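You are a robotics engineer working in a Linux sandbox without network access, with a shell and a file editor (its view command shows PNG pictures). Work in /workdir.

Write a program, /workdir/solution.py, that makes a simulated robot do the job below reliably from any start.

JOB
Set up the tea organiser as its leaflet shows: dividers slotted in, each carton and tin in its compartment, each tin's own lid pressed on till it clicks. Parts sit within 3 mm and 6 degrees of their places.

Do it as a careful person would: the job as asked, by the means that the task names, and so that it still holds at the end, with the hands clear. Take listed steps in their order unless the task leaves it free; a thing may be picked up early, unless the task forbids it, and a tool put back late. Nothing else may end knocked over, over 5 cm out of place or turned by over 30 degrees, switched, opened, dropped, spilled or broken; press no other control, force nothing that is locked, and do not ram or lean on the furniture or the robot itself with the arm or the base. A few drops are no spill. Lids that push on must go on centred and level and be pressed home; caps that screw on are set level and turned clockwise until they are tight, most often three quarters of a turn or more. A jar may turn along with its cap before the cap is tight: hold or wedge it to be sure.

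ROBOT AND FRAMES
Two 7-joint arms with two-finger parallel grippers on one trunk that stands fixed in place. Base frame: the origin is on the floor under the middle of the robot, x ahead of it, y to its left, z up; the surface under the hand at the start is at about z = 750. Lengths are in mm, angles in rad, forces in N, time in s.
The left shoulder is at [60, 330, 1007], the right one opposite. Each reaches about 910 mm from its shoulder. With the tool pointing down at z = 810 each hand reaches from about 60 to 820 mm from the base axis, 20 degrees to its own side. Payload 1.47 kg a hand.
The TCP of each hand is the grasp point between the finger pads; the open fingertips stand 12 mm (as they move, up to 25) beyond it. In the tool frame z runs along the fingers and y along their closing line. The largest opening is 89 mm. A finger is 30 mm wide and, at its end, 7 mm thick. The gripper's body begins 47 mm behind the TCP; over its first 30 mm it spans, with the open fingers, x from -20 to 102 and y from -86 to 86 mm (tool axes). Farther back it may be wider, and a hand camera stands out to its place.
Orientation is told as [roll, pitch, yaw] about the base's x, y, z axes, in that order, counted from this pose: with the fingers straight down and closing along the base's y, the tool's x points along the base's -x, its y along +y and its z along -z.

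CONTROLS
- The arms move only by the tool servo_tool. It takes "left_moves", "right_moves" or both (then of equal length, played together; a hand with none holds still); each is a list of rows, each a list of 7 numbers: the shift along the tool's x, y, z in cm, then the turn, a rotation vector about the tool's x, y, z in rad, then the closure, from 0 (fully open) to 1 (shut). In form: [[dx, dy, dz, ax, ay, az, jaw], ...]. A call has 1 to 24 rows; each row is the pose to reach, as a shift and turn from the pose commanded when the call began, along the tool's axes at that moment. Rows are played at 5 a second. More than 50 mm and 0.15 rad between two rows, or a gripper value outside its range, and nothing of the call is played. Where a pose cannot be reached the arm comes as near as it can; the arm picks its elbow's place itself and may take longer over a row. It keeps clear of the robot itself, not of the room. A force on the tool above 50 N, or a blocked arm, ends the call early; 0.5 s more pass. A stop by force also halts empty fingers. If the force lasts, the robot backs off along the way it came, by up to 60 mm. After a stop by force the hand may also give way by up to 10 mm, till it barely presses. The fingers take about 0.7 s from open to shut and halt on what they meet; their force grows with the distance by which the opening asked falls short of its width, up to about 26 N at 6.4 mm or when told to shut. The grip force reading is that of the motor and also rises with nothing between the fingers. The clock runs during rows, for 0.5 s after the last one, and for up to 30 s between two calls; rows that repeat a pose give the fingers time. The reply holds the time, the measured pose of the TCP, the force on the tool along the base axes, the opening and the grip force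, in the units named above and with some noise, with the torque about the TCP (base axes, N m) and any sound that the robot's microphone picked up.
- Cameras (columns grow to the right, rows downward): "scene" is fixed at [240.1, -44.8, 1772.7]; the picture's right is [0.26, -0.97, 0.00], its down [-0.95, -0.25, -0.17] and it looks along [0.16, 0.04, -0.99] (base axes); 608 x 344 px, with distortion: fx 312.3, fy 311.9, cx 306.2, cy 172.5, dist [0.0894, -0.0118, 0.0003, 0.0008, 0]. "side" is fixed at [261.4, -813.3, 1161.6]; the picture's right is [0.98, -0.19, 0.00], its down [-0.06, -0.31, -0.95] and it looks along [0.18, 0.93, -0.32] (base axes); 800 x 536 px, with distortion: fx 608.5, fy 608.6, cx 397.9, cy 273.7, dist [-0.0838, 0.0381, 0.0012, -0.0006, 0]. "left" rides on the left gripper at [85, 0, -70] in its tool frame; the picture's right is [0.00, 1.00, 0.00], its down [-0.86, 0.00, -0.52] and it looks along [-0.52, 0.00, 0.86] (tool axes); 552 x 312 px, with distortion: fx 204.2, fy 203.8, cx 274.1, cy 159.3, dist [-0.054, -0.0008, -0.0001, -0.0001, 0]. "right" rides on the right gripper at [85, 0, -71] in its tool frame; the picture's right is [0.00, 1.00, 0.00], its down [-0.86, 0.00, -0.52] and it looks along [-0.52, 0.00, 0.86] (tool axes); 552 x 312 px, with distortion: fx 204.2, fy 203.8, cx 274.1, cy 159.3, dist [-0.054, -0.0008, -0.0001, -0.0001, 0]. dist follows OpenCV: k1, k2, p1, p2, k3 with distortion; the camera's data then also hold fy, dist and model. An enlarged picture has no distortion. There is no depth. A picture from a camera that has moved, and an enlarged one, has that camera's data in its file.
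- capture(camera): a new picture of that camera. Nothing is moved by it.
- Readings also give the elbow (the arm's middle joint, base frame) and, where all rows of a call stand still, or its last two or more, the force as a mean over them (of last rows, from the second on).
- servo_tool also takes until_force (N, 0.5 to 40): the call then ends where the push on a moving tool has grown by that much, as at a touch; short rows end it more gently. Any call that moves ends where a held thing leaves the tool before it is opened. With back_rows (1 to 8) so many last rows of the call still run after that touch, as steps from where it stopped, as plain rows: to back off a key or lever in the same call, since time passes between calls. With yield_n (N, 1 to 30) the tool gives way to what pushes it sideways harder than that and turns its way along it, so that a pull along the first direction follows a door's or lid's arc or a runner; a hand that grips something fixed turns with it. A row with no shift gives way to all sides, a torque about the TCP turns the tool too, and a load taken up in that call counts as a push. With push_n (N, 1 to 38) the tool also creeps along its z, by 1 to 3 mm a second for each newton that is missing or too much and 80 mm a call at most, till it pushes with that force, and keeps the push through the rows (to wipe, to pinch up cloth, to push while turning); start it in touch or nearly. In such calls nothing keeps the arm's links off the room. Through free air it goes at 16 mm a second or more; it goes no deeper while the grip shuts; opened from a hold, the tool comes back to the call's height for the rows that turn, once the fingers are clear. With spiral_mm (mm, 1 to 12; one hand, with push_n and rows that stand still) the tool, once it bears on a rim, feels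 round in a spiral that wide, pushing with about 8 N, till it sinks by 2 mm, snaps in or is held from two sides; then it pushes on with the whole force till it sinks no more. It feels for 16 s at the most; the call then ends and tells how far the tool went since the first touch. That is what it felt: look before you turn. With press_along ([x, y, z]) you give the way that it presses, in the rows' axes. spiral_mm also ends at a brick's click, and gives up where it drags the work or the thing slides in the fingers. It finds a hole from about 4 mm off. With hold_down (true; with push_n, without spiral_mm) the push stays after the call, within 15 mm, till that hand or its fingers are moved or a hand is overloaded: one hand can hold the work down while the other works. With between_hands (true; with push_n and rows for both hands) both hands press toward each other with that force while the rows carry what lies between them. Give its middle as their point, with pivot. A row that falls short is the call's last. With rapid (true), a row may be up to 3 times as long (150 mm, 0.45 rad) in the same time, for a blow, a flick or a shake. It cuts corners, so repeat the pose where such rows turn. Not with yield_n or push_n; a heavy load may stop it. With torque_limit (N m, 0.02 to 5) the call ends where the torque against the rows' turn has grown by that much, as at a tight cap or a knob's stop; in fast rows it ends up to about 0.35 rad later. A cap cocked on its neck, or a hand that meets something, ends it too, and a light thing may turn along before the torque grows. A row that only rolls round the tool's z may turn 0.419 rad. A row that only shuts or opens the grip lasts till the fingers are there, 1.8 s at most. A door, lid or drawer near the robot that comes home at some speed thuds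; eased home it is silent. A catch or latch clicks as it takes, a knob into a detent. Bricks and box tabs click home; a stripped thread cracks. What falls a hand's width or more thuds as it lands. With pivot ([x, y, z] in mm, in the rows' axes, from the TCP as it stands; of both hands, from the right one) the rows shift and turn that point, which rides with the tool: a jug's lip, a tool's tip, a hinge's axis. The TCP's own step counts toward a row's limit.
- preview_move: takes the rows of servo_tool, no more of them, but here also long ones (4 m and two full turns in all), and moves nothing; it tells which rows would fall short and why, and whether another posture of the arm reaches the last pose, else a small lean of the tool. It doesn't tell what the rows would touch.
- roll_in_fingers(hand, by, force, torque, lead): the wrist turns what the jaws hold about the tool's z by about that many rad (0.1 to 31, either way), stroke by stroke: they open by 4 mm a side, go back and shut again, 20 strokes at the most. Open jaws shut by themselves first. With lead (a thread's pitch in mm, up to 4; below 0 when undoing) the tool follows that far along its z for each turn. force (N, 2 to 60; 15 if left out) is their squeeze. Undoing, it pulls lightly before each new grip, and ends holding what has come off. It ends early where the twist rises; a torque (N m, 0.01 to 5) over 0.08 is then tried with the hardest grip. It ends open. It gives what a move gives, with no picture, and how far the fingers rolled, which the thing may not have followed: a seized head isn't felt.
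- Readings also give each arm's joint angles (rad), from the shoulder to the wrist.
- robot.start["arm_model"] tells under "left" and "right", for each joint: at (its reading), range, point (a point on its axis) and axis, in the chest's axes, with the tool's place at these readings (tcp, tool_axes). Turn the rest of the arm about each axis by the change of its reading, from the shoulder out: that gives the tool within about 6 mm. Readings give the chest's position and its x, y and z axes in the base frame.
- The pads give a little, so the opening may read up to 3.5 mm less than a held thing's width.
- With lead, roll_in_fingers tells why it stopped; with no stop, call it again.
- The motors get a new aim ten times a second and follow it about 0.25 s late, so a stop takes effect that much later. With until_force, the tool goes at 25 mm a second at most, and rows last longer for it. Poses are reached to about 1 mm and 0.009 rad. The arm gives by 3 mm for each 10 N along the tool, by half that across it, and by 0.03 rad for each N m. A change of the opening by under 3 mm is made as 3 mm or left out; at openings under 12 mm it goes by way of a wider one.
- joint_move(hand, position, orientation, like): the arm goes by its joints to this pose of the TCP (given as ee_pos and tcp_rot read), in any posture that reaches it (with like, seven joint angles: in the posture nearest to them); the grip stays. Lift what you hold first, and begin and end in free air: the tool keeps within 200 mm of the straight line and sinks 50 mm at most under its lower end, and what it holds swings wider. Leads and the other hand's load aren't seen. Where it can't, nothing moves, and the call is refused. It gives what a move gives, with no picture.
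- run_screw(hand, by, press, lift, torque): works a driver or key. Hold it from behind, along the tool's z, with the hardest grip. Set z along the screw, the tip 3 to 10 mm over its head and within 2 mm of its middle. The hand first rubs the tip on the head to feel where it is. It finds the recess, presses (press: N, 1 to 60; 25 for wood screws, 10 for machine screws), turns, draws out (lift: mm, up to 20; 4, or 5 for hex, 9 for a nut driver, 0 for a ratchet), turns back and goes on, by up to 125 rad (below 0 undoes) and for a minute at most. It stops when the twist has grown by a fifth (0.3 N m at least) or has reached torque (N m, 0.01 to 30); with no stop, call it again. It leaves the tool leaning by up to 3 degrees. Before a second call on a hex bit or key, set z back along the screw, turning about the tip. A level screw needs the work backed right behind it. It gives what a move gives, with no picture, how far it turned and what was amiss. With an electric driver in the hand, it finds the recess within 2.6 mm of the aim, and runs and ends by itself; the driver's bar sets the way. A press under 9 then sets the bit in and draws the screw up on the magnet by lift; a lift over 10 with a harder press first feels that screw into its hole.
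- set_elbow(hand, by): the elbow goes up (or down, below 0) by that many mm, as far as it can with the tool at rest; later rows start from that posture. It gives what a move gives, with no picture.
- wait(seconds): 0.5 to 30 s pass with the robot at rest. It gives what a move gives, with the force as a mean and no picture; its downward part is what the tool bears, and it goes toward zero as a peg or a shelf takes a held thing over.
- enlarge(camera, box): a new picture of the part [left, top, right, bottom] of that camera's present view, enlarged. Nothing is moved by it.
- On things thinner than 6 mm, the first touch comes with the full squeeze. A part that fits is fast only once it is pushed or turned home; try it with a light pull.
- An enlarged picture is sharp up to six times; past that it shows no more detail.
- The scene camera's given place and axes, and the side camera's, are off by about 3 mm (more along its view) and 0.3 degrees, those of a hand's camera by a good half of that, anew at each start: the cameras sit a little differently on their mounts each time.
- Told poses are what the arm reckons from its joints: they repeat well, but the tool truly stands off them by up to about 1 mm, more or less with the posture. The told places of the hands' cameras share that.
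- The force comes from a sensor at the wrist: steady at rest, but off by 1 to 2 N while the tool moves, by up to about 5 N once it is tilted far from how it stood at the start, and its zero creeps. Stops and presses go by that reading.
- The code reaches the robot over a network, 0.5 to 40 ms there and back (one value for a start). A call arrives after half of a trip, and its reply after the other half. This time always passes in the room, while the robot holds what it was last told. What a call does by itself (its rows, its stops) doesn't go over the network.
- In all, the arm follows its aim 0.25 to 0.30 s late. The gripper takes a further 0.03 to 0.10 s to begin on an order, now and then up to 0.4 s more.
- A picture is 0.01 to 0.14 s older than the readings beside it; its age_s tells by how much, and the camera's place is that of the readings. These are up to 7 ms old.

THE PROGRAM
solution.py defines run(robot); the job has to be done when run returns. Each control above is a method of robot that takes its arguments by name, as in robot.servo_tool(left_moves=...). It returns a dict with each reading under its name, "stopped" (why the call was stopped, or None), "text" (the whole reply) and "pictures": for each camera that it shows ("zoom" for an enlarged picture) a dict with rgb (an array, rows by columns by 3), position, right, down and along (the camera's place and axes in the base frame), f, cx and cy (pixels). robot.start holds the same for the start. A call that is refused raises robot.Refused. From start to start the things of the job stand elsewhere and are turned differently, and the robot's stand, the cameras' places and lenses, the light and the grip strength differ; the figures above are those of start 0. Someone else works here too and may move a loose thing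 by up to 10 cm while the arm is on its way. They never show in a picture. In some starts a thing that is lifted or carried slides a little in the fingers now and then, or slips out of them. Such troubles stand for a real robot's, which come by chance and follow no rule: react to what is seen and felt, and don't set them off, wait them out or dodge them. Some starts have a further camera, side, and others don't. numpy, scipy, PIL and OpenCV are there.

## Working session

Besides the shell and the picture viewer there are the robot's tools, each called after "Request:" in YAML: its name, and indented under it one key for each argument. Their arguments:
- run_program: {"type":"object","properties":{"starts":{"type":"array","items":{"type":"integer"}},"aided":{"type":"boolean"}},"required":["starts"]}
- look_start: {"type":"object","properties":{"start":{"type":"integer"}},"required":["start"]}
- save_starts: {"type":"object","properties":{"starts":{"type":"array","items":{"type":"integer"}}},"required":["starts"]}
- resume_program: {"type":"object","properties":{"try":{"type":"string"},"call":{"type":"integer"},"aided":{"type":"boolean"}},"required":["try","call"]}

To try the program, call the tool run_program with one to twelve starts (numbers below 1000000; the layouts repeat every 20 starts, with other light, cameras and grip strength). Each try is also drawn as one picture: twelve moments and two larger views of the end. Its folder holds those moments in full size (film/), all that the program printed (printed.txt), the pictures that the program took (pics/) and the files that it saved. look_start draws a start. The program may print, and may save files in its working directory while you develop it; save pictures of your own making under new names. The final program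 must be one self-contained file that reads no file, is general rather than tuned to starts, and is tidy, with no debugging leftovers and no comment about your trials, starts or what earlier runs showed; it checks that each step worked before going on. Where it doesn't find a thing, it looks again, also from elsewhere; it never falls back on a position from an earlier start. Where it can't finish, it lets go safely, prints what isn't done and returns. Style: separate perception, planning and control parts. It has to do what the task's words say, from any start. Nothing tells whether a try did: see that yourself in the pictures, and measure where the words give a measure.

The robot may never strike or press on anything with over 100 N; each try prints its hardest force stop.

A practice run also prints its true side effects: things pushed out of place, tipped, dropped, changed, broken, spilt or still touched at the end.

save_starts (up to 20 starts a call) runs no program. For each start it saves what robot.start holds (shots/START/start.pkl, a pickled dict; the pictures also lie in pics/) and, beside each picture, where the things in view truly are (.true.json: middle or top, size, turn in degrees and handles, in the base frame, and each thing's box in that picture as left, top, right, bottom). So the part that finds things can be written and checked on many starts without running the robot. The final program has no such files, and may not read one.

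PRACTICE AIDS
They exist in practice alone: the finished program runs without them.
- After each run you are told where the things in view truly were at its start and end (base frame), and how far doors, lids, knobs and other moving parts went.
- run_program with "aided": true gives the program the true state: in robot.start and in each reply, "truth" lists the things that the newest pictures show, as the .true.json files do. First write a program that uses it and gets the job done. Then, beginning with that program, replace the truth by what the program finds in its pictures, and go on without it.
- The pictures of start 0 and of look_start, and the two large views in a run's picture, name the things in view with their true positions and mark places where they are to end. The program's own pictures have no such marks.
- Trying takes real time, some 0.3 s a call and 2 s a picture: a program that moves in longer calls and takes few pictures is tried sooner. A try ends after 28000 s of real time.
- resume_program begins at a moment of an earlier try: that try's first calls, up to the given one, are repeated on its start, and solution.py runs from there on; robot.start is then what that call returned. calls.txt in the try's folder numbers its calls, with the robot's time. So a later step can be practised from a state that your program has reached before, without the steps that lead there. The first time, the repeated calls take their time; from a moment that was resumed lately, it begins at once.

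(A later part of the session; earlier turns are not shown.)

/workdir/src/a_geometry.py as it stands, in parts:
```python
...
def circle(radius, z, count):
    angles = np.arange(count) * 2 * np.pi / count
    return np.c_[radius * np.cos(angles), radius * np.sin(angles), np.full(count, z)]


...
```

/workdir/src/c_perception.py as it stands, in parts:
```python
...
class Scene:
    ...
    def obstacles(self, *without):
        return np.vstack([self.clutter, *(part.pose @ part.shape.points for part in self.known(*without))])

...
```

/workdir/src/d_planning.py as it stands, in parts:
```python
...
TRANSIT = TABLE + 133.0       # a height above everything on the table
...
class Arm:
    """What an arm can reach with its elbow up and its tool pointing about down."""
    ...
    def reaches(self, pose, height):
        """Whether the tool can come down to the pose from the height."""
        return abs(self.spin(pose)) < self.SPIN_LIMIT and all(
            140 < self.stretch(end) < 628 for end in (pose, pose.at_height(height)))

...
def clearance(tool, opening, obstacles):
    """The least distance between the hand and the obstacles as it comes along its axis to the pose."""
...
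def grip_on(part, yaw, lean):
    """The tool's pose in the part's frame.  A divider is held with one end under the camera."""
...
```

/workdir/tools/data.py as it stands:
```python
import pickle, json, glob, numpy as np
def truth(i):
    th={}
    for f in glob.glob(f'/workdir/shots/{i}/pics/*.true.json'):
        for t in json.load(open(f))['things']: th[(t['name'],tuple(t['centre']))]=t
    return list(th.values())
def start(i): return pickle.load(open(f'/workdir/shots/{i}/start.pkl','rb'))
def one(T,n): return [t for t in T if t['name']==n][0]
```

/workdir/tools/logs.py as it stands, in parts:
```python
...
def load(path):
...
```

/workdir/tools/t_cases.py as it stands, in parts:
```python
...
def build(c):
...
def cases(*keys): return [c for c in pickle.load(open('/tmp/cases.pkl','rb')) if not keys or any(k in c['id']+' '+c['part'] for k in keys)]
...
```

```bash
cd /workdir && sed -n 1,380p src/c_*.py
```

```text
from b_models import *
# ======================================================================================
# Perception
# ======================================================================================

WORK_AREA = np.array([(170.0, -440.0), (820.0, 420.0)])
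STANDING = np.array([30, 30, 1.0, 0.002, 0.002, 0.5])     # how far a fit may stray from its guess
HELD = np.array([3, 3, 3, 0.02, 0.02, 0.02])
HELD_FAST = np.array([3, 3, 1, 1e-4, 1e-4, 0.02])
HELD_EDGE_ON = np.array([3, 1, 0.01, 1e-4, 1e-4, 0.02])
ANY_WAY = np.array([8, 8, 8, 0.2, 0.2, 0.2])
FLAT = np.array([8, 8, 1, 1e-4, 1e-4, 0.2])
FAR = 2000.0
GREYS = ('white', 'black', 'metal')
TABLE_TINT = np.array([0.09, -0.26])                      # log of red/green and blue/green


def ramp(value, low, high):
    return np.clip((value - low) / (high - low), 0, 1)


def colour_match(colour, tone):
    """From 0 to 1, how well tones (redness, blueness, lightness against the table's) fit a colour."""
    red, blue, light = np.moveaxis(tone, -1, 0)
    neutral = ramp(abs(red + 0.04), 0.13, 0.09) * ramp(abs(blue - 0.15), 0.23, 0.17)
    dark = ramp(light - 2.2 * blue, -0.95, -1.15)
    warmth = red + 0.5 * blue                              # the same for a wood in light and in shade
    rules = {
        'red': lambda: ramp(red, 0.3, 0.42) * ramp(blue, -0.3, -0.2),
        'green': lambda: ramp(red, -0.15, -0.25) * ramp(blue, -0.02, -0.12),
        'blue': lambda: ramp(blue, 0.34, 0.42) * ramp(red, -0.1, -0.17),
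        'yellow': lambda: ramp(blue, -0.35, -0.5) * ramp(abs(red - 0.12), 0.22, 0.14),
        'white': lambda: neutral * (1 - dark) * ramp(blue, 0.06, 0.11),
        'black': lambda: neutral * dark,
        'metal': lambda: neutral * ramp(blue, 0.06, 0.11),
        'walnut': lambda: ramp(abs(warmth - 0.2), 0.115, 0.085) * ramp(abs(blue + 0.12), 0.38, 0.3),
        'pine': lambda: ramp(abs(warmth - 0.072), 0.055, 0.032) * ramp(abs(blue + 0.14), 0.28, 0.2),
        'table': lambda: ramp(np.hypot(red, blue * 0.7), 0.11, 0.07) * ramp(light, -0.9, -0.7),
        'mat': lambda: ramp(np.hypot(red + 0.3, blue - 0.1), 0.14, 0.09) * ramp(light, -0.9, -0.7),
    }
    return rules[colour]()


class View:
    """One picture with its camera.  Blockers are bodies in front of the scene, such as the hand."""

    def __init__(self, picture, told=None, correction=np.zeros(6), blockers=(), table_tone=None):
        axes = np.column_stack([picture['right'], picture['down'], picture['along']])
        self.told = told or Pose(picture['position'], Rotation.from_matrix(axes).as_matrix())
        self.camera = self.told.nudged(correction)
        self.focal = np.array([picture['f'], picture.get('fy', picture['f'])])
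        self.centre = np.array([picture['cx'], picture['cy']])
        self.radial = np.asarray(picture.get('dist', (0.0, 0.0)))[:2]
        self.rgb = np.asarray(picture['rgb'], np.float32)
        self.size = np.array(self.rgb.shape[1::-1])
        self.blockers = list(blockers)
        self.table_tone = table_tone
        self._cache = {}

    def project(self, points, camera=None):
        camera = camera or self.camera
        local = (points - camera.p) @ camera.R
        flat = local[..., :2] / np.maximum(local[..., 2:], 1e-3)
        r2 = np.minimum((flat ** 2).sum(axis=-1, keepdims=True), 4.0)
        return self.centre + self.focal * flat * (1 + self.radial[0] * r2 + self.radial[1] * r2 ** 2)

    def pixels_per_mm(self, point):
        return self.focal[0] / max(30.0, (point - self.camera.p) @ self.camera.R[:, 2])

    def contains(self, pixels, margin=2):
        return ((pixels >= margin) & (pixels <= self.size - 1 - margin)).all(axis=-1)

    def sees(self, points, solids=()):
        seen = self.contains(self.project(points), 4)
        for solid in (*self.blockers, *solids):
            seen[seen] = solid.entry(self.camera.p, points[seen]) > 1
        return seen

    @staticmethod
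    def sample(image, pixels):
        table = pixels.reshape(len(pixels), -1, 2).astype(np.float32)
        values = cv2.remap(image, table, None, cv2.INTER_LINEAR, borderMode=cv2.BORDER_REPLICATE)
        return values.reshape(pixels.shape[:-1] + image.shape[2:])

    def cached(self, key, make):
        if key not in self._cache:
            self._cache[key] = make()
        return self._cache[key]

    def raw_tone(self):
        red, green, blue = np.log(cv2.GaussianBlur(self.rgb, (0, 0), 0.8) + 2).transpose(2, 0, 1)
        return np.dstack([red - green, blue - green, np.maximum(np.maximum(red, blue), green)])

    def measure_table_tone(self):
        """The commonest table-like tone of the work area, which takes out the camera's cast."""
        spots = grid(np.arange(280, 680, 6.0), np.arange(-230, 280, 6.0), [TABLE]).reshape(-1, 3)
        tones = self.sample(self.raw_tone(), self.project(spots[self.sees(spots)]))
        tones = tones[tones[:, 2] > np.percentile(tones[:, 2], 45)]
        tint = TABLE_TINT
        for radius in (0.16, 0.1, 0.06, 0.05):
            gaps = np.linalg.norm(tones[:, :2] - tint, axis=1)
            near = tones[gaps <= max(radius, gaps.min())]
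            tint = np.median(near[:, :2], axis=0)
        return np.array([*tint, np.median(near[:, 2]) - max(tint[0], 0)], np.float32)

    def mask(self, colour):
        tone = self.cached('tone', lambda: self.cached('raw', self.raw_tone) - self.table_tone)
        return self.cached(colour, lambda: colour_match(colour, tone).astype(np.float32))

    def surface(self, part):
        """Which pixels look like the part."""
        mask = self.mask(part.colour)
        return np.maximum(mask, self.mask('metal')) if part.kind == 'tin' else mask

    def depth(self, solids):
        """For each pixel, the depth of the nearest of the solids, or FAR."""
        coarse = grid(np.arange(0, self.size[1] + 3, 3.0), np.arange(0, self.size[0] + 3, 3.0))
        bent = flat = (coarse[..., ::-1] - self.centre) / self.focal
        for _ in range(5):
            r2 = (flat ** 2).sum(axis=-1, keepdims=True)
            flat = bent / (1 + self.radial[0] * r2 + self.radial[1] * r2 ** 2)
        ends = self.camera @ (FAR * np.dstack([flat, np.ones(flat.shape[:2])]))
        depth = (FAR * first_hit(solids, self.camera.p, ends)).astype(np.float32)
        return depth.repeat(3, axis=0).repeat(3, axis=1)[1:self.size[1] + 1, 1:self.size[0] + 1]

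    def silhouette(self, solids):
        return (self.depth(solids) < FAR).astype(np.float32)

    def clear(self, pixels):
        """Whether the pixels show the scene, being in the picture and not behind a blocker."""
        blocked = self.cached('blocked', lambda: self.silhouette(self.blockers))
        return self.contains(pixels) & (self.sample(blocked, pixels) < 0.5)

    def edge_field(self, blur):
        """The direction of edges as a doubled angle, about equally strong for all clear edges."""
        def make():
            smooth = np.log(cv2.GaussianBlur(self.rgb, (0, 0), max(0.7, 0.6 * blur)) + 20)
            dy, dx = np.gradient(smooth, axis=(0, 1))
            xx, yy, xy = (dx * dx).sum(axis=2), (dy * dy).sum(axis=2), (dx * dy).sum(axis=2)
            floor = (0.07 / max(1.0, 0.6 * blur)) ** 2
            return cv2.GaussianBlur(np.dstack([xx - yy, 2 * xy]) / (xx + yy + floor)[..., None],
                                    (0, 0), 0.6 * blur)
        return self.cached(('edges', blur), make)


def frame_around(view, pixels):
    """The box of the view's picture to enlarge so that it shows the pixels."""
    low, high = np.maximum(pixels.min(axis=0), 0), np.minimum(pixels.max(axis=0), view.size)
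    size = view.size * np.clip(((high - low) / view.size).max(), 1 / 6, 1.0)
    corner = np.clip((low + high - size) / 2, 0, view.size - size)
    return [int(v) for v in (*corner, *(corner + size))]


# ---- Fitting a shape's edges to pictures ---------------------------------------------

@dataclass
class Fit:
    pose: Pose
    support: float            # the share of the edges in sight that the pictures bear out
    count: int                # how many edge samples were in sight


def visible_edges(view, shape, pose, solids):
    """The shape's edge samples in sight (own frame), their pixels and their normals in the picture."""
    eye = pose.inverse() @ view.camera.p
    edges = shape.outline(eye)
    own = [solid.placed(pose, -0.25) for solid in shape.solids]
    rays = edges[:, :3] - eye
    end_on = abs((rays * edges[:, 3:]).sum(axis=1)) > 0.98 * np.linalg.norm(rays, axis=1)
    edges = edges[view.sees(pose @ edges[:, :3], [*own, *solids]) & ~end_on]
    pixels = view.project(pose @ edges[:, :3])
    run = view.project(pose @ (edges[:, :3] + 0.5 * edges[:, 3:])) - pixels
    run /= np.linalg.norm(run, axis=1, keepdims=True) + 1e-9
    return edges[:, :3], pixels, np.c_[-run[:, 1], run[:, 0]]


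def nearest_edges(view, pixels, normals, reach):
    """The offset along each normal to the likeliest edge within reach, and that edge's strength."""
    steps = np.arange(-np.ceil(reach) - 2, np.ceil(reach) + 2.1, 0.5)
    runs = np.c_[normals[:, 1], -normals[:, 0]]
    taps = (pixels[:, None, None] + normals[:, None, None] * steps[:, None, None]
            + runs[:, None, None] * np.arange(-2, 2.1)[:, None])
    profile = view.sample(view.rgb, taps).mean(axis=2)
    slope = 2 * ndimage.gaussian_filter1d(profile, 1.3, axis=1, order=1, mode='nearest')
    slope = np.linalg.norm(slope, axis=2)
    strength = slope / (profile.mean(axis=2) + 30)
    peaks = (slope == ndimage.maximum_filter1d(slope, 3, axis=1)) & (abs(steps) <= reach + 0.25)
    merit = np.sqrt(strength) * peaks * np.exp(-0.5 * (steps / reach) ** 2)
    rows, best = np.arange(len(pixels)), np.clip(merit.argmax(axis=1), 1, len(steps) - 2)
    before, at, after = (slope[rows, best + k] for k in (-1, 0, 1))
    fraction = np.clip(0.5 * (before - after) / np.minimum(before - 2 * at + after, -1e-6), -1, 1)
    return steps[best] + 0.5 * fraction, (strength * peaks)[rows, best]


def edge_equations(view, shape, pose, solids, reach_mm):
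    """Weighted linear equations for twists of the part and of the camera, and which edges agree."""
    points, pixels, normals = visible_edges(view, shape, pose, solids)
    if len(points) == 0:
        return np.zeros((0, 12)), np.zeros(0), np.zeros(0, bool)
    scale = view.pixels_per_mm(pose @ shape.middle)
    reach = max(1.5, reach_mm * scale)
    offsets, strength = nearest_edges(view, pixels, normals, reach)
    columns = []
    for k, twist in enumerate(np.tile(np.diag([0.01] * 3 + [1e-4] * 3), (2, 1))):
        moved = (view.project(pose.nudged(twist) @ points) if k < 6
                 else view.project(pose @ points, view.camera.nudged(twist)))
        columns.append(((moved - pixels) * normals).sum(axis=1) / twist.max())
    weights = np.sqrt(ramp(strength, 0.015, 0.08) / (1 + (offsets / (0.35 * reach)) ** 2))
    agreeing = (strength > 0.025) & (abs(offsets) < max(1.0, 0.5 * scale))
    return np.column_stack(columns) * weights[:, None], offsets * weights, agreeing


def refine(shape, guess, views, solids=(), freedom=STANDING, reaches=(2.5, 1.5, 1.0, 0.6, 0.6)):
    """Moves the guess until the shape's edges lie on the pictures' edges."""
    pose = guess
    prior = np.kron(np.eye(2), turn(-UP * guess.yaw) @ guess.R) / freedom[:, None]
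    for reach in reaches:
        found = [edge_equations(view, shape, pose, solids, reach) for view in views]
        slopes, offsets, agreeing = (np.concatenate(column) for column in zip(*found))
        system = np.vstack([slopes[:, :6], prior])
        wanted = np.r_[offsets, -prior @ guess.twist_to(pose)]
        pose = pose.nudged(np.linalg.lstsq(system, wanted, rcond=None)[0])
    return Fit(pose, agreeing.mean() if len(agreeing) else 0.0, len(agreeing))


def best_of(shape, poses, shifts, views, solids, step):
    """Of the poses, each tried at every shift, the one whose edges best meet those in the pictures."""
    best_score, best = -np.inf, poses[0]
    for pose in poses:
        scores, count = np.zeros(len(shifts)), 20
        for view in views:
            points, _, normals = visible_edges(view, shape, pose, solids)
            if len(points) == 0:
                continue
            blur = 2.0 ** np.round(np.log2(np.clip(0.7 * step * view.pixels_per_mm(pose.p), 1, 8)))
            doubled = np.c_[normals[:, 0] ** 2 - normals[:, 1] ** 2, 2 * normals.prod(axis=1)]
            pixels = view.project(pose @ points + shifts[:, None])
            scores += (view.sample(view.edge_field(blur), pixels) * doubled).sum(axis=(1, 2))
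            count += len(points)
        if scores.max() / count > best_score:
            best_score, best = scores.max() / count, pose.shifted(shifts[scores.argmax()])
    return best


def locate(shape, guess, views, solids=(), reach=8.0, swing=0.05, freedom=STANDING):
    """Finds a part that stands within reach (mm) and swing (rad) of the guess."""
    step = max(1.5, reach / 6)
    span = np.arange(-np.ceil(reach / step), np.ceil(reach / step) + 0.5) * step
    turns = int(np.ceil(swing * shape.size[0] / 2 / step)) if shape.symmetry else 0
    poses = [Pose(guess.p, turn(UP * angle) @ guess.R)
             for angle in np.linspace(-swing, swing, 2 * turns + 1) * bool(turns)]
    start = best_of(shape, poses, grid(span, span, [0.0]).reshape(-1, 3), views, solids, step)
    fits = [refine(shape, pose, views, solids, freedom) for pose in (guess, start)]
    return max(fits, key=lambda fit: fit.support)


def divider_end(shape, pose, view):
    """How far beyond its expected place the end of a divider's top lies, the end next to the camera."""
    length, _, height = shape.size
    side = np.sign((pose.inverse() @ view.camera.p)[0])
    beyond = np.arange(-15, 15, 0.1)
    strip = grid(side * (length / 2 + beyond), np.linspace(-1.5, 1.5, 13), [height])[:, :, 0]
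    profile = np.log(view.sample(view.rgb, view.project(pose @ strip)).mean(axis=1) + 30)
    change = np.linalg.norm(ndimage.gaussian_filter1d(profile, 5, axis=0, order=1), axis=1)
    peaks = np.flatnonzero((change == ndimage.maximum_filter1d(change, 9))
                           & (change > max(0.01, 0.33 * change.max())))
    return side * beyond[peaks[0]] if len(peaks) else 0.0


def locate_held(shape, guess, tool, views):
    """Finds a part in the fingers, where it may have slid along the pads or swung between them."""
    if shape.kind == 'divider':
        start = guess @ Pose((divider_end(shape, guess, views[-1]), 0, 0))
        return refine(shape, start, views, freedom=HELD_EDGE_ON, reaches=(1.0, 0.6, 0.4, 0.4))
    kept = refine(shape, guess, views, freedom=HELD_FAST)
    if kept.support > 0.92:
        return kept
    sideways, load = np.outer(np.arange(-6, 6.1, 0.75), tool.R[:, 0]), tool.inverse() @ guess
    fits = []
    for drop in np.arange(-3, 19, 3.0):
        poses = [tool.nudged([0, 0, drop, 0, swing, 0]) @ load for swing in np.arange(-4, 5) * 0.035]
        start = best_of(shape, poses, sideways, views, (), 1.0)
        fits.append(refine(shape, start, views, freedom=HELD))
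    slid = max(fits, key=lambda fit: fit.support)
    return slid if slid.support > kept.support + 0.05 else kept


def calibrate(shape, pose, views, solids):
    """The error of a hand camera's told mounting, from views of one part with the wrist turned."""
    freedom = np.array([30, 30, 0.05, 0.002, 0.002, 0.5, 1.0, 1.0, 1.5, 0.002, 0.002, 0.002])
    guess, correction = pose, np.zeros(6)
    sightings = [locate(shape, pose, [view], solids).pose for view in views]
    for reach in (1.5, 1.0, 1.0, 0.6, 0.6):
        system = [np.diag(1 / freedom)]
        wanted = [-np.r_[guess.twist_to(pose), correction] / freedom]
        for view, seen in zip(views, sightings or [pose] * len(views)):
            slopes, offsets, _ = edge_equations(view, shape, seen, solids, reach)
            system.append(slopes)
            wanted.append(offsets + slopes[:, :6] @ pose.twist_to(seen))
        step = np.linalg.lstsq(np.vstack(system), np.concatenate(wanted), rcond=None)[0]
        pose, correction, sightings = pose.nudged(step[:6]), correction + step[6:], None
        for view in views:
            view.camera = view.told.nudged(correction)
    return correction, refine(shape, pose, views, solids, reaches=(0.6,))


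def align(view, part):
    """Shifts a fixed camera's told place so that its picture shows the part where it is."""
    fit = locate(part.shape, part.pose, [view], reach=12.0, freedom=STANDING * (1, 1, 0.01, 1, 1, 1))
    view.camera = view.camera.shifted(part.pose.p - fit.pose.p)


# ---- Searching the table ---------------------------------------------------------------

def plan_view(views, images, covers, xs, ys, z):
    """What the views' images show, on average, at a level plane.  What is covered is left out."""
    spots = grid(xs, ys, [z])[:, :, 0]
    total, count = np.zeros(spots.shape[:2]), np.zeros(spots.shape[:2])
    for view, image, cover in zip(views, images, covers):
        pixels = view.project(spots)
        clear = view.clear(pixels) & (view.sample(cover, pixels) < 0.5)
        total += view.sample(image, pixels) * clear
        count += clear
    return (total / np.maximum(count, 1)).astype(np.float32)


def footprint_kernel(shape, yaw, cell):
    """A filter that answers to the shape's footprint with a clear margin around it."""
    half = np.array(shape.size[:2]) / 2
    span = np.arange(-(np.hypot(*half) + 14) // cell, (np.hypot(*half) + 14) // cell + 2)
    span = (span - span.mean()) * cell
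    local = grid(span, span) @ turn(UP * yaw)[:2, :2]
    outside = (abs(local) - half).max(axis=2) if shape.symmetry else np.linalg.norm(local, axis=2) - half[0]
    core, margin = outside < -2, (outside > 3) & (outside < 14)
    return (core / core.sum() - margin / margin.sum()).astype(np.float32)


def proposals(part, views, area, solids, table, count):
    """The likeliest poses of a part in the area: where its colour fills its form at every height."""
    shape, cell = part.shape, 4.0
    reach = np.hypot(*shape.size[:2]) / 2 + 14
    xs, ys = (np.arange(low - reach, high + reach, cell) for low, high in area.T)
    surfaces = [view.surface(part) for view in views]
    covers = [view.silhouette(solids) * (1 - surface) for view, surface in zip(views, surfaces)]
    levels = TABLE + shape.size[2] * np.array([0.1, 0.5, 0.95])
    filled = np.min([plan_view(views, surfaces, covers, xs, ys, z) for z in levels], axis=0)
    yaws = np.arange(0, shape.symmetry, 12 / shape.size[0]) if shape.symmetry else [0.0]
    scores = np.array([cv2.filter2D(filled, -1, footprint_kernel(shape, yaw, cell)) for yaw in yaws])
    score = scores.max(axis=0)
    if shape.kind == 'tin':
        wall = plan_view(views, [view.mask(part.colour) for view in views], covers, xs, ys, levels[0])
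        score *= ramp(ndimage.uniform_filter(wall, 11), 0.0, 0.25)
    spots = grid(xs, ys)
    score *= ((spots >= area[0]) & (spots <= area[1])).all(axis=2)
    feet = grid(xs, ys, [TABLE + 3])[:, :, 0]
    score *= table.distance(feet) < 45
    for solid in solids:
        score *= solid.distance(feet) > 15
    poses = []
    while len(poses) < count and score.max() > 0.1:
        i, j = np.unravel_index(score.argmax(), score.shape)
        poses.append(Pose.level(xs[i], ys[j], TABLE, yaws[scores[:, i, j].argmax()]))
        score[np.linalg.norm(spots - spots[i, j], axis=2) < 28] = 0
    return poses


def colour_share(part, pose, views, solids=()):
    """The share of the part's surface in sight that has its colour (of a tin: its wall's)."""
    length, width, height = part.shape.size
    if part.kind == 'tin':
        points = np.vstack([circle(26.0, z, 24) for z in (12, 20, 52, 55)])
        normals = points * (1, 1, 0) / 26.0
    else:
        inset = np.linspace(-0.3, 0.3, 5)
        points = grid(inset * length, inset * width, [height]).reshape(-1, 3)
        normals = np.tile(UP, (len(points), 1))
    points, normals = pose @ points, normals @ pose.R.T
    own = [solid.placed(pose, -0.25) for solid in part.shape.solids]
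    matching, total = 0.0, 1e-6
    for view in views:
```

```bash
cd /workdir && sed -n 380,745p src/c_*.py; cat tools/t_plan.py tools/rs.sh tools/tr.sh
```

```text
    for view in views:
        rays = view.camera.p - points
        facing = np.maximum((rays * normals).sum(axis=1), 0) / np.linalg.norm(rays, axis=1)
        weights = facing ** 3 * view.sees(points, [*own, *solids])
        matching += weights @ view.sample(view.mask(part.colour), view.project(points))
        total += weights.sum()
    return matching / total


def search(part, views, area, solids, table):
    """The best fit of a part that stands on the table within the area, or None."""
    best, best_merit = None, 0.2
    for guess in proposals(part, views, area, solids, table, 8):
        fit = locate(part.shape, guess, views, solids, reach=14.0, swing=24 / part.shape.size[0])
        merit = fit.support * min(1.0, colour_share(part, fit.pose, views, solids) / 0.3)
        if merit > best_merit:
            best, best_merit = fit, merit
        if best_merit > 0.75:
            break
    return best


# ---- Searching for a part that may lie any way up, on anything ---------------------------

class Evidence:
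    """What the views say about where a part lies among the known parts (the others)."""
    CELL = 2.0

    def __init__(self, part, views, area, others, table):
        self.shape, self.views, self.area = part.shape, views, area
        solids = [solid for other in others for solid in other.solids()]
        self.depths = [view.depth([*solids, *view.blockers]) for view in views]
        colours = [part.colour, 'metal'] if part.shape.barrel else [part.colour]
        self.votes = [self.vote(view, colours, others, table) for view in views]
        self.corner = area[0] - 100
        self.heights = self.ground(np.array([self.corner, area[1] + 100]), solids, table)
        length, width, height = part.shape.size
        self.spacing = np.sqrt((length * width + (length + width) * height) / 60)
        points, self.normals = part.shape.skin(self.spacing)
        self.points = points - part.shape.middle
        self.bare = points[:, 2] > (part.shape.barrel[2] if part.shape.barrel else np.inf)
        self.blur(self.spacing)

    def ground(self, area, solids, table):
        """A map of the heights on which a part could rest.  It falls away beyond the table."""
        spots = grid(*(np.arange(low, high, self.CELL) for low, high in area.T), [TABLE])[:, :, 0]
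        heights = TABLE + 1e5 * (1 - first_hit(solids, spots.mean(axis=(0, 1)) + UP * 1e5, spots))
        return ndimage.minimum_filter(heights, 2) - np.maximum(table.distance(spots) - 45, 0)

    @staticmethod
    def vote(view, colours, others, table):
        """Per pixel and colour: 1 for that colour, -1 for the table or a known part, between for all else.
        Beyond the table's top, greys tell nothing: they are the floor's colours too."""
        explained = np.maximum(view.mask('table'), view.mask('mat'))
        for other in others:
            explained = np.maximum(explained, view.silhouette(other.solids()) * view.surface(other))
        top = Solid(np.vstack([table.normals, UP, -UP]), np.r_[table.offsets, TABLE, 1 - TABLE])
        on_top = view.silhouette([top])
        masks = np.dstack([view.mask(colour) * (on_top if colour in GREYS else 1) for colour in colours])
        return masks - 0.1 * (1 - masks) - 0.9 * explained[..., None]

    def blur(self, width):
        middle = np.array([*self.area.mean(axis=0), TABLE])
        self.blurred = [cv2.GaussianBlur(vote, (0, 0), max(0.5, width * view.pixels_per_mm(middle)))
                        for view, vote in zip(self.views, self.votes)]

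    def votes_at(self, points, bare=False):
        """For each view, its votes for the points, coloured or bare; 0 for those that it does not show."""
        for view, vote, depth in zip(self.views, self.blurred, self.depths):
            pixels = view.project(points)
            shown = (points - view.camera.p) @ view.camera.R[:, 2] < view.sample(depth, pixels) + 3
            votes = view.sample(vote, pixels).reshape(*shown.shape, -1)
            yield view, np.where(bare, votes[..., -1], votes[..., 0]) * (shown & view.contains(pixels))

    def gaps(self, points):
        """How high the points are over the table or the known part under them."""
        cells = np.round((points[..., :2] - self.corner) / self.CELL).astype(int)
        cells = np.clip(cells, 0, np.array(self.heights.shape) - 1)
        return points[..., 2] - self.heights[cells[..., 0], cells[..., 1]]

    def merit(self, middles, axes):
        """For each pose: the votes over its outline's area, less for sinking in or floating."""
        points = middles[:, None] + self.points @ axes.transpose(0, 2, 1)
        total = 0.0
        for view, votes in self.votes_at(points, self.bare):
            toward = (unit(view.camera.p - middles)[:, None] @ axes)[:, 0]
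            total = total + (votes * np.maximum(toward @ self.normals.T, 0)).sum(axis=1)
        typical = len(self.views) * np.linalg.norm(self.normals, axis=1).sum() / 4
        gaps = self.gaps(points)
        return (total / typical - 0.15 * np.clip(-gaps - 1.5, 0, 10).mean(axis=1)
                - 0.02 * np.maximum(gaps.min(axis=1) - self.spacing / 2, 0))

    def merit_of(self, pose):
        return self.merit((pose @ self.shape.middle)[None], pose.R[None])[0]


def likely_poses(shape, evidence, count):
    """Poses that fit the evidence, found by scattering many and improving the best at random."""
    random = np.random.default_rng(0)
    spots = random.uniform((*evidence.area[0], TABLE), (*evidence.area[1], TABLE + 150), (400, 400, 3))
    backing = sum(votes for _, votes in evidence.votes_at(spots)) - 0.01 * abs(evidence.gaps(spots) - 20)
    middles = spots.reshape(-1, 3)[np.argsort(-backing.ravel())[:2000]].repeat(10, axis=0)
    stances = Rotation.create_group('O').as_matrix()[random.integers(24, size=len(middles))]
    leans = random.normal(size=middles.shape) * (0.4, 0.4, 0) * random.integers(2, size=(len(middles), 1))
    axes = turn(leans) @ turn(np.outer(random.uniform(0, 2 * np.pi, len(middles)), UP)) @ stances
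    merits = np.concatenate(list(map(evidence.merit, np.split(middles, 10), np.split(axes, 10))))
    radius = np.linalg.norm(shape.size) / 2
    for step, keep in ((10.0, 160), (6.0, 100), (3.5, 50), (2.0, 25), (1.0, 12)):
        kept = distinct(shape, middles, axes, merits, keep, 2 * step + 4)
        middles, axes, rows = middles[kept], axes[kept], np.arange(len(kept))
        evidence.blur(max(step / 2, evidence.spacing / 5))
        for _ in range(8):
            moves = random.normal(size=(len(kept), 16, 6)) * step * random.random((len(kept), 16, 1))
            moves[:, 0] = 0
            middles = (middles[:, None] + moves[..., :3]).reshape(-1, 3)
            levers = np.sqrt(radius ** 2 - np.square(shape.size) / 4)
            axes = axes.repeat(16, axis=0) @ turn(moves[..., 3:].reshape(-1, 3) / levers)
            merits = evidence.merit(middles, axes)
            best = merits.reshape(-1, 16).argmax(axis=1) + 16 * rows
            middles, axes, merits = middles[best], axes[best], merits[best]
    return [Pose(middles[k] - axes[k] @ shape.middle, axes[k])
            for k in distinct(shape, middles, axes, merits, count, 4.0)]


def distinct(shape, middles, axes, merits, count, gap):
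    """The indices of the best poses that differ from each other by about the gap."""
    halves = np.array(shape.size) / 2
    spreads = (axes * halves) @ axes.transpose(0, 2, 1)
    features = np.c_[middles, spreads.reshape(-1, 9)]
    merits, kept = merits.copy(), []
    while len(kept) < count and np.isfinite(merits.max()):
        kept.append(merits.argmax())
        merits[np.linalg.norm(features - features[kept[-1]], axis=1) < gap] = -np.inf
    return kept


def mark_contrast(shape, pose, views, solids):
    """How clearly the shape's marks show where the pose puts them."""
    first, second, normals = shape.marks.transpose(1, 0, 2)
    first, second, normals = pose @ first, pose @ second, normals @ pose.R.T
    contrast, total = 0.0, 0.5
    for view in views:
        weights = np.maximum((unit(view.camera.p - first) * normals).sum(axis=1), 0) ** 4
        weights *= view.sees(first, solids) & view.sees(second, solids)
        colours = [np.log(view.sample(view.rgb, view.project(points)) + 20) for points in (first, second)]
        contrast += weights @ np.linalg.norm(colours[0] - colours[1], axis=1)
        total += weights.sum()
    return contrast / total


def right_way_up(shape, pose, evidence, solids):
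    """The pose or its upside-down twin, by what shows of the part; in doubt the more upright one."""
    def likelihood(twin):
        if shape.barrel:
            return evidence.merit_of(twin)
        return mark_contrast(shape, twin, evidence.views, solids) + 0.1 * twin.R[2, 2]

    return max(pose, pose @ Pose(2 * shape.middle, np.diag([1, -1, -1])), key=likelihood)


def laid_flat(shape, pose, evidence):
    """The pose, turned the shortest way onto a face or its round wall, and set on what is just under it."""
    up = pose.R[2]
    face = max(np.eye(3) if shape.symmetry else (UP, unit(up * (1, 1, 0))), key=lambda face: abs(face @ up))
    hinge = np.cross(pose.R @ face * np.sign(face @ up), UP)
    axes = turn(unit(hinge) * np.arcsin(np.linalg.norm(hinge))) @ pose.R
    flat = Pose(pose @ shape.middle - axes @ shape.middle, axes)
    gap = evidence.gaps(flat @ shape.points).min()
    return flat.shifted(-UP * gap * (abs(gap) < 8))


def search_any_way(part, views, area, others, table, guesses):
    """The pose of a part in the area, however it lies, or None.  Lying flat is taken as likelier."""
    shape, evidence = part.shape, Evidence(part, views, area, others, table)
    solids = [solid for other in others for solid in other.solids(-0.25)]
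    spans = [np.arange(-reach, reach + 1, 2.0) for reach in (22 if shape.kind == 'divider' else 6, 6, 6)]
    offsets = grid(*spans).reshape(-1, 3)
    options = []
    for pose in [*guesses, *likely_poses(shape, evidence, 5)]:
        pose = right_way_up(shape, pose, evidence, solids)
        pose = refine(shape, pose, views, solids, ANY_WAY, (5.0, 3.5, 2.5, 2.5)).pose
        for start, freedom, odds in ((pose, ANY_WAY, 1.0), (laid_flat(shape, pose, evidence), FLAT, 1.1)):
            start = best_of(shape, [start], offsets @ start.R.T, views, solids, 2.0)
            fit = refine(shape, right_way_up(shape, start, evidence, solids), views, solids, freedom)
            options.append((odds * fit.support * evidence.merit_of(fit.pose), fit.pose))
    merit, pose = max(options, key=lambda option: option[0])
    gap = (pose @ shape.points)[:, 2].min() - TABLE
    return pose.shifted(-UP * gap * (gap < 2.0)) if merit > 0.1 else None


# ---- Markings ----------------------------------------------------------------------------

def patch_contrast(view, patch, surround, solids):
    """How much each column of points in the patch differs in hue from its column in the surround."""
    points = np.concatenate([patch, surround], axis=1)
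    seen = view.sees(points.reshape(-1, 3), solids).reshape(points.shape[:2]).all(axis=1)
    tones = view.sample(view.cached('raw', view.raw_tone), view.project(points))[..., :2]
    inside, outside = np.split(tones, [patch.shape[1]], axis=1)
    return np.linalg.norm(inside.mean(axis=1) - outside.mean(axis=1), axis=1), seen


def plate_contrast(pose, views, solids):
    """How clearly a name plate stands out on the organiser's front wall; 0 if none sees that wall."""
    patch = grid(np.arange(-20, 21, 4.0), [-70.8], [14, 21, 28]).reshape(1, -1, 3)
    surround = grid([-70, -60, -50, 50, 60, 70], [-70.8], [14, 21, 28]).reshape(1, -1, 3)
    contrasts = [0.0]
    for view in views:
        ray = pose.inverse() @ view.camera.p - patch[0].mean(axis=0)
        contrast, seen = patch_contrast(view, pose @ patch, pose @ surround, solids)
        if seen[0] and -ray[1] > 0.15 * np.linalg.norm(ray):
            contrasts.append(contrast[0])
    return max(contrasts)


def read_label(pose, views, solids):
    """The likeliest yaw at which a tin's label is its front, and whether the views settle it."""
    count = 240
    outward = circle(1, 0, count)
    evidence = np.zeros(count)
    for view, bands in product(views, ([(26.5, 27.5), (19, 21)], [(44.5, 45.5), (51, 53)])):
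        patch, surround = (pose.p + 26.0 * outward[:, None] + np.outer(levels, UP) for levels in bands)
        toward = (view.camera.p - pose.p) * (1, 1, 0)
        contrast, seen = patch_contrast(view, patch, surround, solids)
        facing = outward @ toward > 0.72 * np.linalg.norm(toward)
        evidence += (ramp(contrast, 0.08, 0.2) - 0.5) * (seen & facing)
    angles = np.arange(count) * 2 * np.pi / count
    scores = (abs(wrap(angles[:, None] - angles)) < LABEL_SPAN) @ evidence
    middle = np.angle(np.exp(1j * angles[scores > scores.max() - 0.7]).sum())
    rivals = abs(wrap(angles - middle)) > 0.12
    return middle + np.pi / 2, scores.max() > scores[rivals].max() + 2.5


# ---- The scene ---------------------------------------------------------------------------

class Scene:
    """What is known of the table: the kit's parts, and the tops of whatever else stands about."""

    def __init__(self):
        self.organiser = Part('organiser', organiser_shape(), 'walnut')
        self.stand = Part('stand', stand_shape(), 'black')
        self.steps = leaflet_steps(self.organiser)
        self.parts = [self.organiser, self.stand, *(part for step in self.steps for part in step)]
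        self.table = None         # the space over the table top, as a solid
        self.clutter = np.zeros((0, 3))

    def of_kind(self, *kinds):
        return [part for kind in kinds for part in self.parts if part.kind == kind]

    def known(self, *without):
        return [part for part in self.parts if part.pose and part not in without]

    def solids(self, *without):
        return [solid for part in self.known(*without) for solid in part.solids(-0.25)]

    def obstacles(self, *without):
        return np.vstack([self.clutter, *(part.pose @ part.shape.points for part in self.known(*without))])

    def move(self, part, pose):
        """Gives the part a new pose, and so all that rests in it."""
        for rider in self.parts:
            if rider.holder is part:
                self.move(rider, pose @ (part.pose.inverse() @ rider.pose))
        part.pose = pose

    def close(self, lid):
        """Once a lid has clicked, it and its tin are one part, which is known by the lid."""
        tin = lid.home
        lid.closed = tin.closed = True
        lid.home = lid.holder = tin.home
        lid.place = tin.place @ Pose(lid.place.p, tin.pose.R.T @ lid.pose.R)

    def sight(self, part, views):
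        """Looks for an upright part close to where it should be.  Returns whether it is there."""
        solids = self.solids(part)
        fit = locate(part.shape, part.pose, views, solids, 8.0, 16 / part.shape.size[0])
        coloured = part.kind not in ('lid', 'carton') or colour_share(part, fit.pose, views, solids) > 0.2
        if fit.support < 0.55 or fit.count < 20 or not coloured:
            return False
        if part.kind != 'divider' or part.holder is not part.home:      # else its grooves tell its place
            self.move(part, fit.pose.levelled(part.pose.p[2]))
        return True

    def find(self, part, views, area=WORK_AREA):
        """Searches the area for a part that stands on the table."""
        riders = [other for other in self.parts if other.holder is part]
        fit = search(part, views, area, self.solids(part, *riders), self.table)
        if fit is None or fit.support < 0.5:
            return False
        yaw = fit.pose.yaw
        if part.pose and part.shape.symmetry:
            yaw = part.pose.yaw + wrap(yaw - part.pose.yaw, part.shape.symmetry)
        self.move(part, Pose.level(*fit.pose.p[:2], TABLE, yaw))
        return True

    def refind(self, part, views, area):
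        """Finds a part that may have been moved, alone or with its holder, or that may have fallen."""
        if part.home is None:
            return self.sight(part, views) or self.find(part, views, area)
        base = part.holder and (part.holder.holder or part.holder)
        if base and self.refind(base, views, area) and self.sight(part, views):
            return True
        self.sight(self.organiser, views)
        guesses = [part.pose, part.home.pose @ part.place]
        pose = search_any_way(part, views, area, self.known(part), self.table, guesses)
        if pose is None:
            return False
        part.pose, part.holder, part.label_read = pose, None, False
        if part.at_home(2.5 if part.kind == 'divider' else 7.0, 0.2):
            part.pose, part.holder = pose.levelled((part.home.pose @ part.place).p[2]), part.home
        return True

    def recheck(self, parts, views, area):
        """Brings up to date those of the parts that stand on the table in the area."""
        for part in parts:
            inside = ((area[0] < part.pose.p[:2]) & (part.pose.p[:2] < area[1])).all()
            if inside and part.holder is None and part.upright and not self.sight(part, views):
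                self.find(part, views, area)

    def find_dividers(self, views):
        """Tells which of the stand's three slots holds the long divider."""
        long, *short = self.of_kind('divider')
        slots = [self.stand.pose @ Pose((0, k * STAND_PITCH, STAND_FLOOR)) for k in (-1, 0, 1)]
        slots.sort(key=lambda slot: np.linalg.norm(slot.p - self.organiser.pose.p))
        supports = [refine(long.shape, slot, views, self.solids(long, *short)).support for slot in slots]
        slots.insert(0, slots.pop(int(np.argmax(supports))))
        for divider, slot in zip([long, *short], slots):
            divider.pose, divider.holder = slot, self.stand

    def find_front(self, views):
        """Turns the organiser's frame so that its front is the wall with the name plate."""
        poses = [self.organiser.pose @ Pose.level(0, 0, 0, yaw) for yaw in (0, np.pi)]
        contrasts = [plate_contrast(pose, views, self.solids()) for pose in poses]
        self.organiser.pose = poses[int(np.argmax(contrasts))]
        return max(contrasts) > max(0.12, 2 * min(contrasts))

    def find_table(self, views):
        """Outlines the table top, as far as it lies in the work area."""
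        xs, ys = (np.arange(low - 60, high + 60, 5.0) for low, high in WORK_AREA.T)
        masks = [view.mask('table') for view in views]
        share = plan_view(views, masks, [0 * mask for mask in masks], xs, ys, TABLE)
        patches, _ = ndimage.label(ndimage.binary_opening(share > 0.65, iterations=2))
        sizes = np.bincount(patches.ravel())
        sides = ConvexHull(grid(xs, ys)[(patches > 0) & (sizes[patches] > 0.05 * sizes[1:].max())]).equations
        self.table = Solid(sides * (1, 1, 0), -sides[:, 2])

    def map_clutter(self, views):
        """Marks the space over the table through which hardly any view shows the table."""
        cell, layer = 5.0, 13.0
        voxels = grid(*(np.arange(low, high + 60, cell) for low, high in WORK_AREA.T),
                      TABLE + np.arange(0, 105, layer))
        bare, count = np.zeros((2, *voxels.shape[:3]))
        for view in views:
            pixels = view.project(voxels)
            known = view.silhouette([solid for part in self.known() for solid in part.solids(4.0)])
            telling = view.clear(pixels) & (view.sample(known, pixels) < 0.5)
            bare += telling * view.sample(np.maximum(view.mask('table'), view.mask('mat')), pixels)
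            count += telling
        filled = bare < 0.3 * count
        inland = self.table.distance(voxels[:, :, 0]) < -15
        feet = ndimage.binary_opening(filled[:, :, 1] & inland, iterations=2)
        filled &= ndimage.binary_dilation(feet, iterations=2)[..., None]
        filled = np.maximum.accumulate(filled[..., ::-1], axis=2)[..., ::-1]
        self.clutter = voxels[filled & ~ndimage.binary_erosion(filled)] + UP * layer / 2
import sys,time;sys.path.insert(0,'/workdir/tools')
from logs import *
from d_planning import *
from t_survey import tname
import data
arms=[Arm(-1),Arm(1)]
def scene(i):
    T=data.truth(i);S=Scene()
    sh=sorted([t for t in T if t['name']=='short divider'],key=lambda t:-t['centre'][0])
    for p in S.parts:
        if p.kind=='stand': p.pose=tpose(sh[0]).at_height(750)
        elif 'short' in p.name: p.pose=tpose(sh[p.name[0]=='r'])
        else: p.pose=tpose(th(T,tname(p)))
    S.clutter=np.vstack([np.array([*t['centre'][:2],0])+circle(t['size'][0]/2,z,48) for t in T if 'cup' in t['name'] for z in np.arange(t['foot_top_z'][1],750,-13)]+[grid([S.organiser.pose.p[0]+225],np.arange(-150,250,5.),[834]).reshape(-1,3)])
    S.table=Solid.box((215,-330,0),(760,380,2000));return S
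if __name__=='__main__':
  for i in range(20):
    S=scene(i);t0=time.time();out=[]
    for p in S.parts[2:]:
        pl=plan_move(S,p,arms,[])
        if pl is None: out.append(p.name+' NONE');p.pose=p.home.pose@p.place;continue
        a,b=p.pose@pl.grip,p.home.pose@pl.seat@pl.grip
        r=[clearance(a,pl.width+4.6,S.obstacles(p)),clearance(b,pl.width+4.6,S.obstacles(p,p.home))]
        p.pose=None
        R=pl.arm.route(a,b,carrying_height(S,np.vstack([hand_points(pl.width),pl.grip.inverse()@p.shape.points])))
        h=[(q@pl.grip.inverse()).p[2]-750 for q in R]
        out.append('%s%d/%d%s h%d-%d'%('RL'[pl.arm.side>0],*np.floor(r),'' if pl.grip.tilt<0.01 else '(%.2f)'%pl.grip.tilt,h[0],max(h)))
        p.pose=p.home.pose@pl.seat
    print(i,' '.join(out),round(time.time()-t0,1))
#!/bin/bash
# rs.sh run [from]: recovery story
awk -v a=${2:-0} '$1>=a' /workdir/runs/$1/trace.txt | grep -E "REFIND|FAILED|hand_over|crack" | sed -e 's/np\.[a-z0-9]*//g; s/  */ /g; s/ t0 / /; s/MOVE FAILED//; s/(.*|/(/; s/ True in None [0-9]*s//' | grep -v "slipped out" | cut -c1-${3:-125}
#!/bin/bash
# tr.sh run from to [width]
awk -v a=$2 -v b=$3 '$1>=a && $1<=b' runs/$1/trace.txt | sed -e 's/np\.[a-z0-9]*//g; s/  */ /g; s/\[ /[/g; s/ q \[[^]]*\]//' | cut -c1-${4:-170}
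```

```bash
cd /workdir && ls runs/028_start30 runs/028_start30/film | head -50; grep -nE "plan_move|plan_rescue|REFIND|FAILED" runs/028_start30/trace.txt | tail -40 | cut -c1-200
```

```text
runs/028_start30:
calls.txt
cases.pkl
film
film.png
log.pkl
pics
printed.txt
solution.py
texts.pkl
trace.txt

runs/028_start30/film:
00_0s.png
01_46s.png
02_90s.png
03_150s.png
04_210s.png
05_302s.png
06_419s.png
07_587s.png
08_765s.png
09_941s.png
10_1107s.png
11_1226s.png
819:534 t0 plan_move blue lid(631.1 56.4 750.0|-116.1 t0.0) -> None
820:534 t0 plan_rescue blue lid(631.1 56.4 750.0|-116.1 t0.0) -> None
822:534 t0 MOVE FAILED blue lid the fingers cannot get at it
829:541 t0 REFIND blue lid(631.2 56.3 750.0|-127.4 t0.0) True in None 6s err [0.2 0.3 0.5] true [631.0, 56.0, 755.0] 70.0 0
831:541 t0 plan_move blue lid(631.2 56.3 750.0|-127.4 t0.0) -> None
832:541 t0 plan_rescue blue lid(631.2 56.3 750.0|-127.4 t0.0) -> None
834:541 t0 MOVE FAILED blue lid the fingers cannot get at it
841:548 t0 REFIND blue lid(631.1 56.4 750.0|-127.5 t0.0) True in None 6s err [0.1 0.4 0.5] true [631.0, 56.0, 755.0] 70.0 0
843:548 t0 plan_move blue lid(631.1 56.4 750.0|-127.5 t0.0) -> None
844:548 t0 plan_rescue blue lid(631.1 56.4 750.0|-127.5 t0.0) -> None
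846:548 t0 MOVE FAILED blue lid the fingers cannot get at it
853:555 t0 REFIND blue lid(630.9 56.4 750.0|-131.9 t0.0) True in None 7s err [-0.1  0.4  0.5] true [631.0, 56.0, 755.0] 70.0 0
855:555 t0 plan_move blue lid(630.9 56.4 750.0|-131.9 t0.0) -> None
856:555 t0 plan_rescue blue lid(630.9 56.4 750.0|-131.9 t0.0) -> plan L w55 gap 2.3 grip(-0.0 0.0 29.7|180.0 t180.0) dir[ 0. -0. -1.]
867:562 t1009 MOVE FAILED blue lid the fingers did not close on it
875:570 t0 REFIND blue lid(631.6 56.1 750.0|-114.8 t0.0) True in None 7s err [0.6 0.1 0.5] true [631.0, 56.0, 755.0] 70.0 0
877:570 t0 plan_move blue lid(631.6 56.1 750.0|-114.8 t0.0) -> None
878:570 t0 plan_rescue blue lid(631.6 56.1 750.0|-114.8 t0.0) -> None
880:570 t0 MOVE FAILED blue lid the fingers cannot get at it
887:577 t0 REFIND blue lid(631.6 56.4 750.0|-44.7 t0.0) True in None 7s err [0.6 0.4 0.5] true [631.0, 56.0, 755.0] 70.0 0
889:577 t0 plan_move blue lid(631.6 56.4 750.0|-44.7 t0.0) -> None
890:577 t0 plan_rescue blue lid(631.6 56.4 750.0|-44.7 t0.0) -> plan L w55 gap 2.3 grip(0.0 0.0 29.7|90.0 t180.0) dir[ 0. -0. -1.]
901:584 t1064 MOVE FAILED blue lid the fingers did not close on it
909:592 t0 REFIND blue lid(632.4 55.8 750.0|63.0 t0.0) True in None 7s err [ 0.4 -0.2  0.5] true [632.0, 56.0, 755.0] 70.0 0
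911:592 t0 plan_move blue lid(632.4 55.8 750.0|63.0 t0.0) -> None
912:592 t0 plan_rescue blue lid(632.4 55.8 750.0|63.0 t0.0) -> plan L w55 gap 2.3 grip(-0.0 0.0 29.7|-15.0 t180.0) dir[ 0. -0. -1.]
923:599 t1105 MOVE FAILED blue lid the fingers did not close on it
931:607 t0 REFIND blue lid(633.1 55.4 750.0|-133.4 t0.0) True in None 8s err [ 1.1 -0.6  0.5] true [632.0, 56.0, 755.0] 70.0 0
933:607 t0 plan_move blue lid(633.1 55.4 750.0|-133.4 t0.0) -> None
934:607 t0 plan_rescue blue lid(633.1 55.4 750.0|-133.4 t0.0) -> plan L w55 gap 2.3 grip(-0.0 0.0 29.7|180.0 t180.0) dir[ 0. -0. -1.]
945:614 t1147 MOVE FAILED blue lid the fingers did not close on it
953:622 t0 REFIND blue lid(633.1 54.7 750.0|-133.6 t0.0) True in None 6s err [ 0.1 -0.3  0.5] true [633.0, 55.0, 755.0] 70.0 0
955:622 t0 plan_move blue lid(633.1 54.7 750.0|-133.6 t0.0) -> None
956:622 t0 plan_rescue blue lid(633.1 54.7 750.0|-133.6 t0.0) -> plan L w55 gap 2.3 grip(-0.0 0.0 29.7|180.0 t180.0) dir[ 0. -0. -1.]
967:629 t1186 MOVE FAILED blue lid the fingers did not close on it
975:637 t0 REFIND blue lid(634.1 54.5 750.0|-133.7 t0.0) True in None 7s err [ 0.1 -0.5  0.5] true [634.0, 55.0, 755.0] 70.0 0
977:637 t0 plan_move blue lid(634.1 54.5 750.0|-133.7 t0.0) -> None
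978:637 t0 plan_rescue blue lid(634.1 54.5 750.0|-133.7 t0.0) -> None
980:637 t0 MOVE FAILED blue lid the fingers cannot get at it
987:644 t0 REFIND blue lid(634.1 54.8 750.0|10.8 t0.0) True in None 7s err [ 0.1 -0.2  0.5] true [634.0, 55.0, 755.0] 70.0 0
```

```bash
cd /workdir && cat > /tmp/t5.py <<'E'
import sys;sys.path.insert(0,'/workdir/tools')
from t_cases import *
from d_planning import *
cs=pickle.load(open('/workdir/runs/028_start30/cases.pkl','rb'))
print([(c['part'],max(c['calls'])) for c in cs])
c=[c for c in cs if c['part']=='blue lid'][0];c['views']=[]
S,p,_=build(c)
for q in S.parts: print(q.name,q.pose and (q.pose.p.round(0),round(np.degrees(q.pose.yaw))),q.holder and q.holder.name)
import matplotlib
E
python3 /tmp/t5.py
```

```text
[('right short divider', 170), ('sweetener carton', 220), ('red lid', 451), ('red lid', 483), ('blue lid', 527), ('blue lid', 534), ('blue lid', 541), ('blue lid', 548), ('blue lid', 555), ('blue lid', 570), ('blue lid', 577), ('blue lid', 592), ('blue lid', 607), ('blue lid', 622), ('blue lid', 637), ('blue lid', 644)]
organiser (array([504.,  50., 750.]), -90) None
stand (array([346.,  83., 750.]), 81) None
long divider (array([504.,  50., 756.]), 90) organiser
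left short divider (array([504.,  83., 756.]), 0) organiser
right short divider (array([504.,  18., 756.]), 0) organiser
sweetener carton (array([536., -15., 756.]), 1) organiser
sugar carton (array([536., 115., 756.]), 1) organiser
stirrer carton (array([537.,  49., 756.]), 1) organiser
green tin (array([472.,  49., 756.]), -91) organiser
red tin (array([470., 115., 756.]), -91) organiser
blue tin (array([472., -16., 756.]), -91) organiser
green lid (array([472.,  49., 815.]), -1) organiser
red lid (array([470., 116., 815.]), 81) organiser
blue lid (array([631.,  58., 750.]), 0) NoneTraceback (most recent call last):
  File "/tmp/t5.py", line 9, in <module>
    import matplotlib
ModuleNotFoundError: No module named 'matplotlib'
```

```bash
cd /workdir && cat > /tmp/t5.py <<'E'
import sys;sys.path.insert(0,'/workdir/tools')
from t_cases import *
from d_planning import *
cs=pickle.load(open('/workdir/runs/028_start30/cases.pkl','rb'))
c=[c for c in cs if c['part']=='blue lid'][1];c['views']=[]
S,p,_=build(c)
arms=[Arm(-1),Arm(1)]
def plot(S,name):
    im=np.full((720,900,3),255,np.uint8)
    ob=S.obstacles();ob=ob[np.argsort(ob[:,2])]
    for x,y,z in ob:
        h=int(np.clip((z-750)*2.2,0,255));cv2.circle(im,(int(450-y),int(890-x)),2,(255-h,80,h),-1)
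    cv2.imwrite(name,im)
plot(S,'/tmp/o.png')
ob=S.obstacles(p)
for lean in (0,.12,-.12,.22,-.22,.32,-.32):
    r=[]
    for yaw in np.arange(0,48,2)*np.pi/24:
        t=p.pose@grip_on(p,yaw,lean)
        r.append('%d%s'%(clearance(t,59.6,ob),''.join('RL'[a.side>0] for a in arms if a.reaches(t,TRANSIT+25))))
    print(lean,' '.join(r))
E
python3 /tmp/t5.py
```

```text
0 -7L -7L -7L -7L -7L -4 -4 -15 -15L -15L -3L -3L -7L -7L -7L -7L -7L -14L -15L -15L -13L -15L -15L -15L
0.12 -7RL -7RL -7RL -7RL -8L -8 -8 -15 -15L -14L -8L -8L -8L -7L -7L -7L -7L -12RL -12RL -9RL -9RL -11RL -13RL -11RL
-0.12 -7L -7L -7L -7L -7L -14R -14R -15R -15RL -15L -2L -3L -7RL -7RL -7RL -7RL -13L -14L -15L -14L -14L -15L -14L -15L
0.22 -7RL -7RL -7RL -8RL -12L -12 -12 -12 -12L -12L -12L -12L -12L -7L -7L -7L -7L -18RL -18RL -18RL -15RL -18RL -18RL -17RL
-0.22 -10L -7L -7L -7L -7L -14R -14R -13R -15RL -13L -9L -8L -7RL -7RL -7RL -7RL -14L -15 -15 -15 -15L -15L -14L -14L
0.32 -7RL -7RL -7RL -11R -16 -16 -16 -17 -17 -17 -17L -17L -15L -8L -7L -7L -7L -20RL -23RL -23RL -23RL -23RL -23RL -22RL
-0.32 -15L -7L -7L -7L -7L -15R -16R -13R -15RL -15L -16L -14L -7RL -7RL -7RL -7R -15 -15 -15 -14 -15 -15 -15L -14L
```

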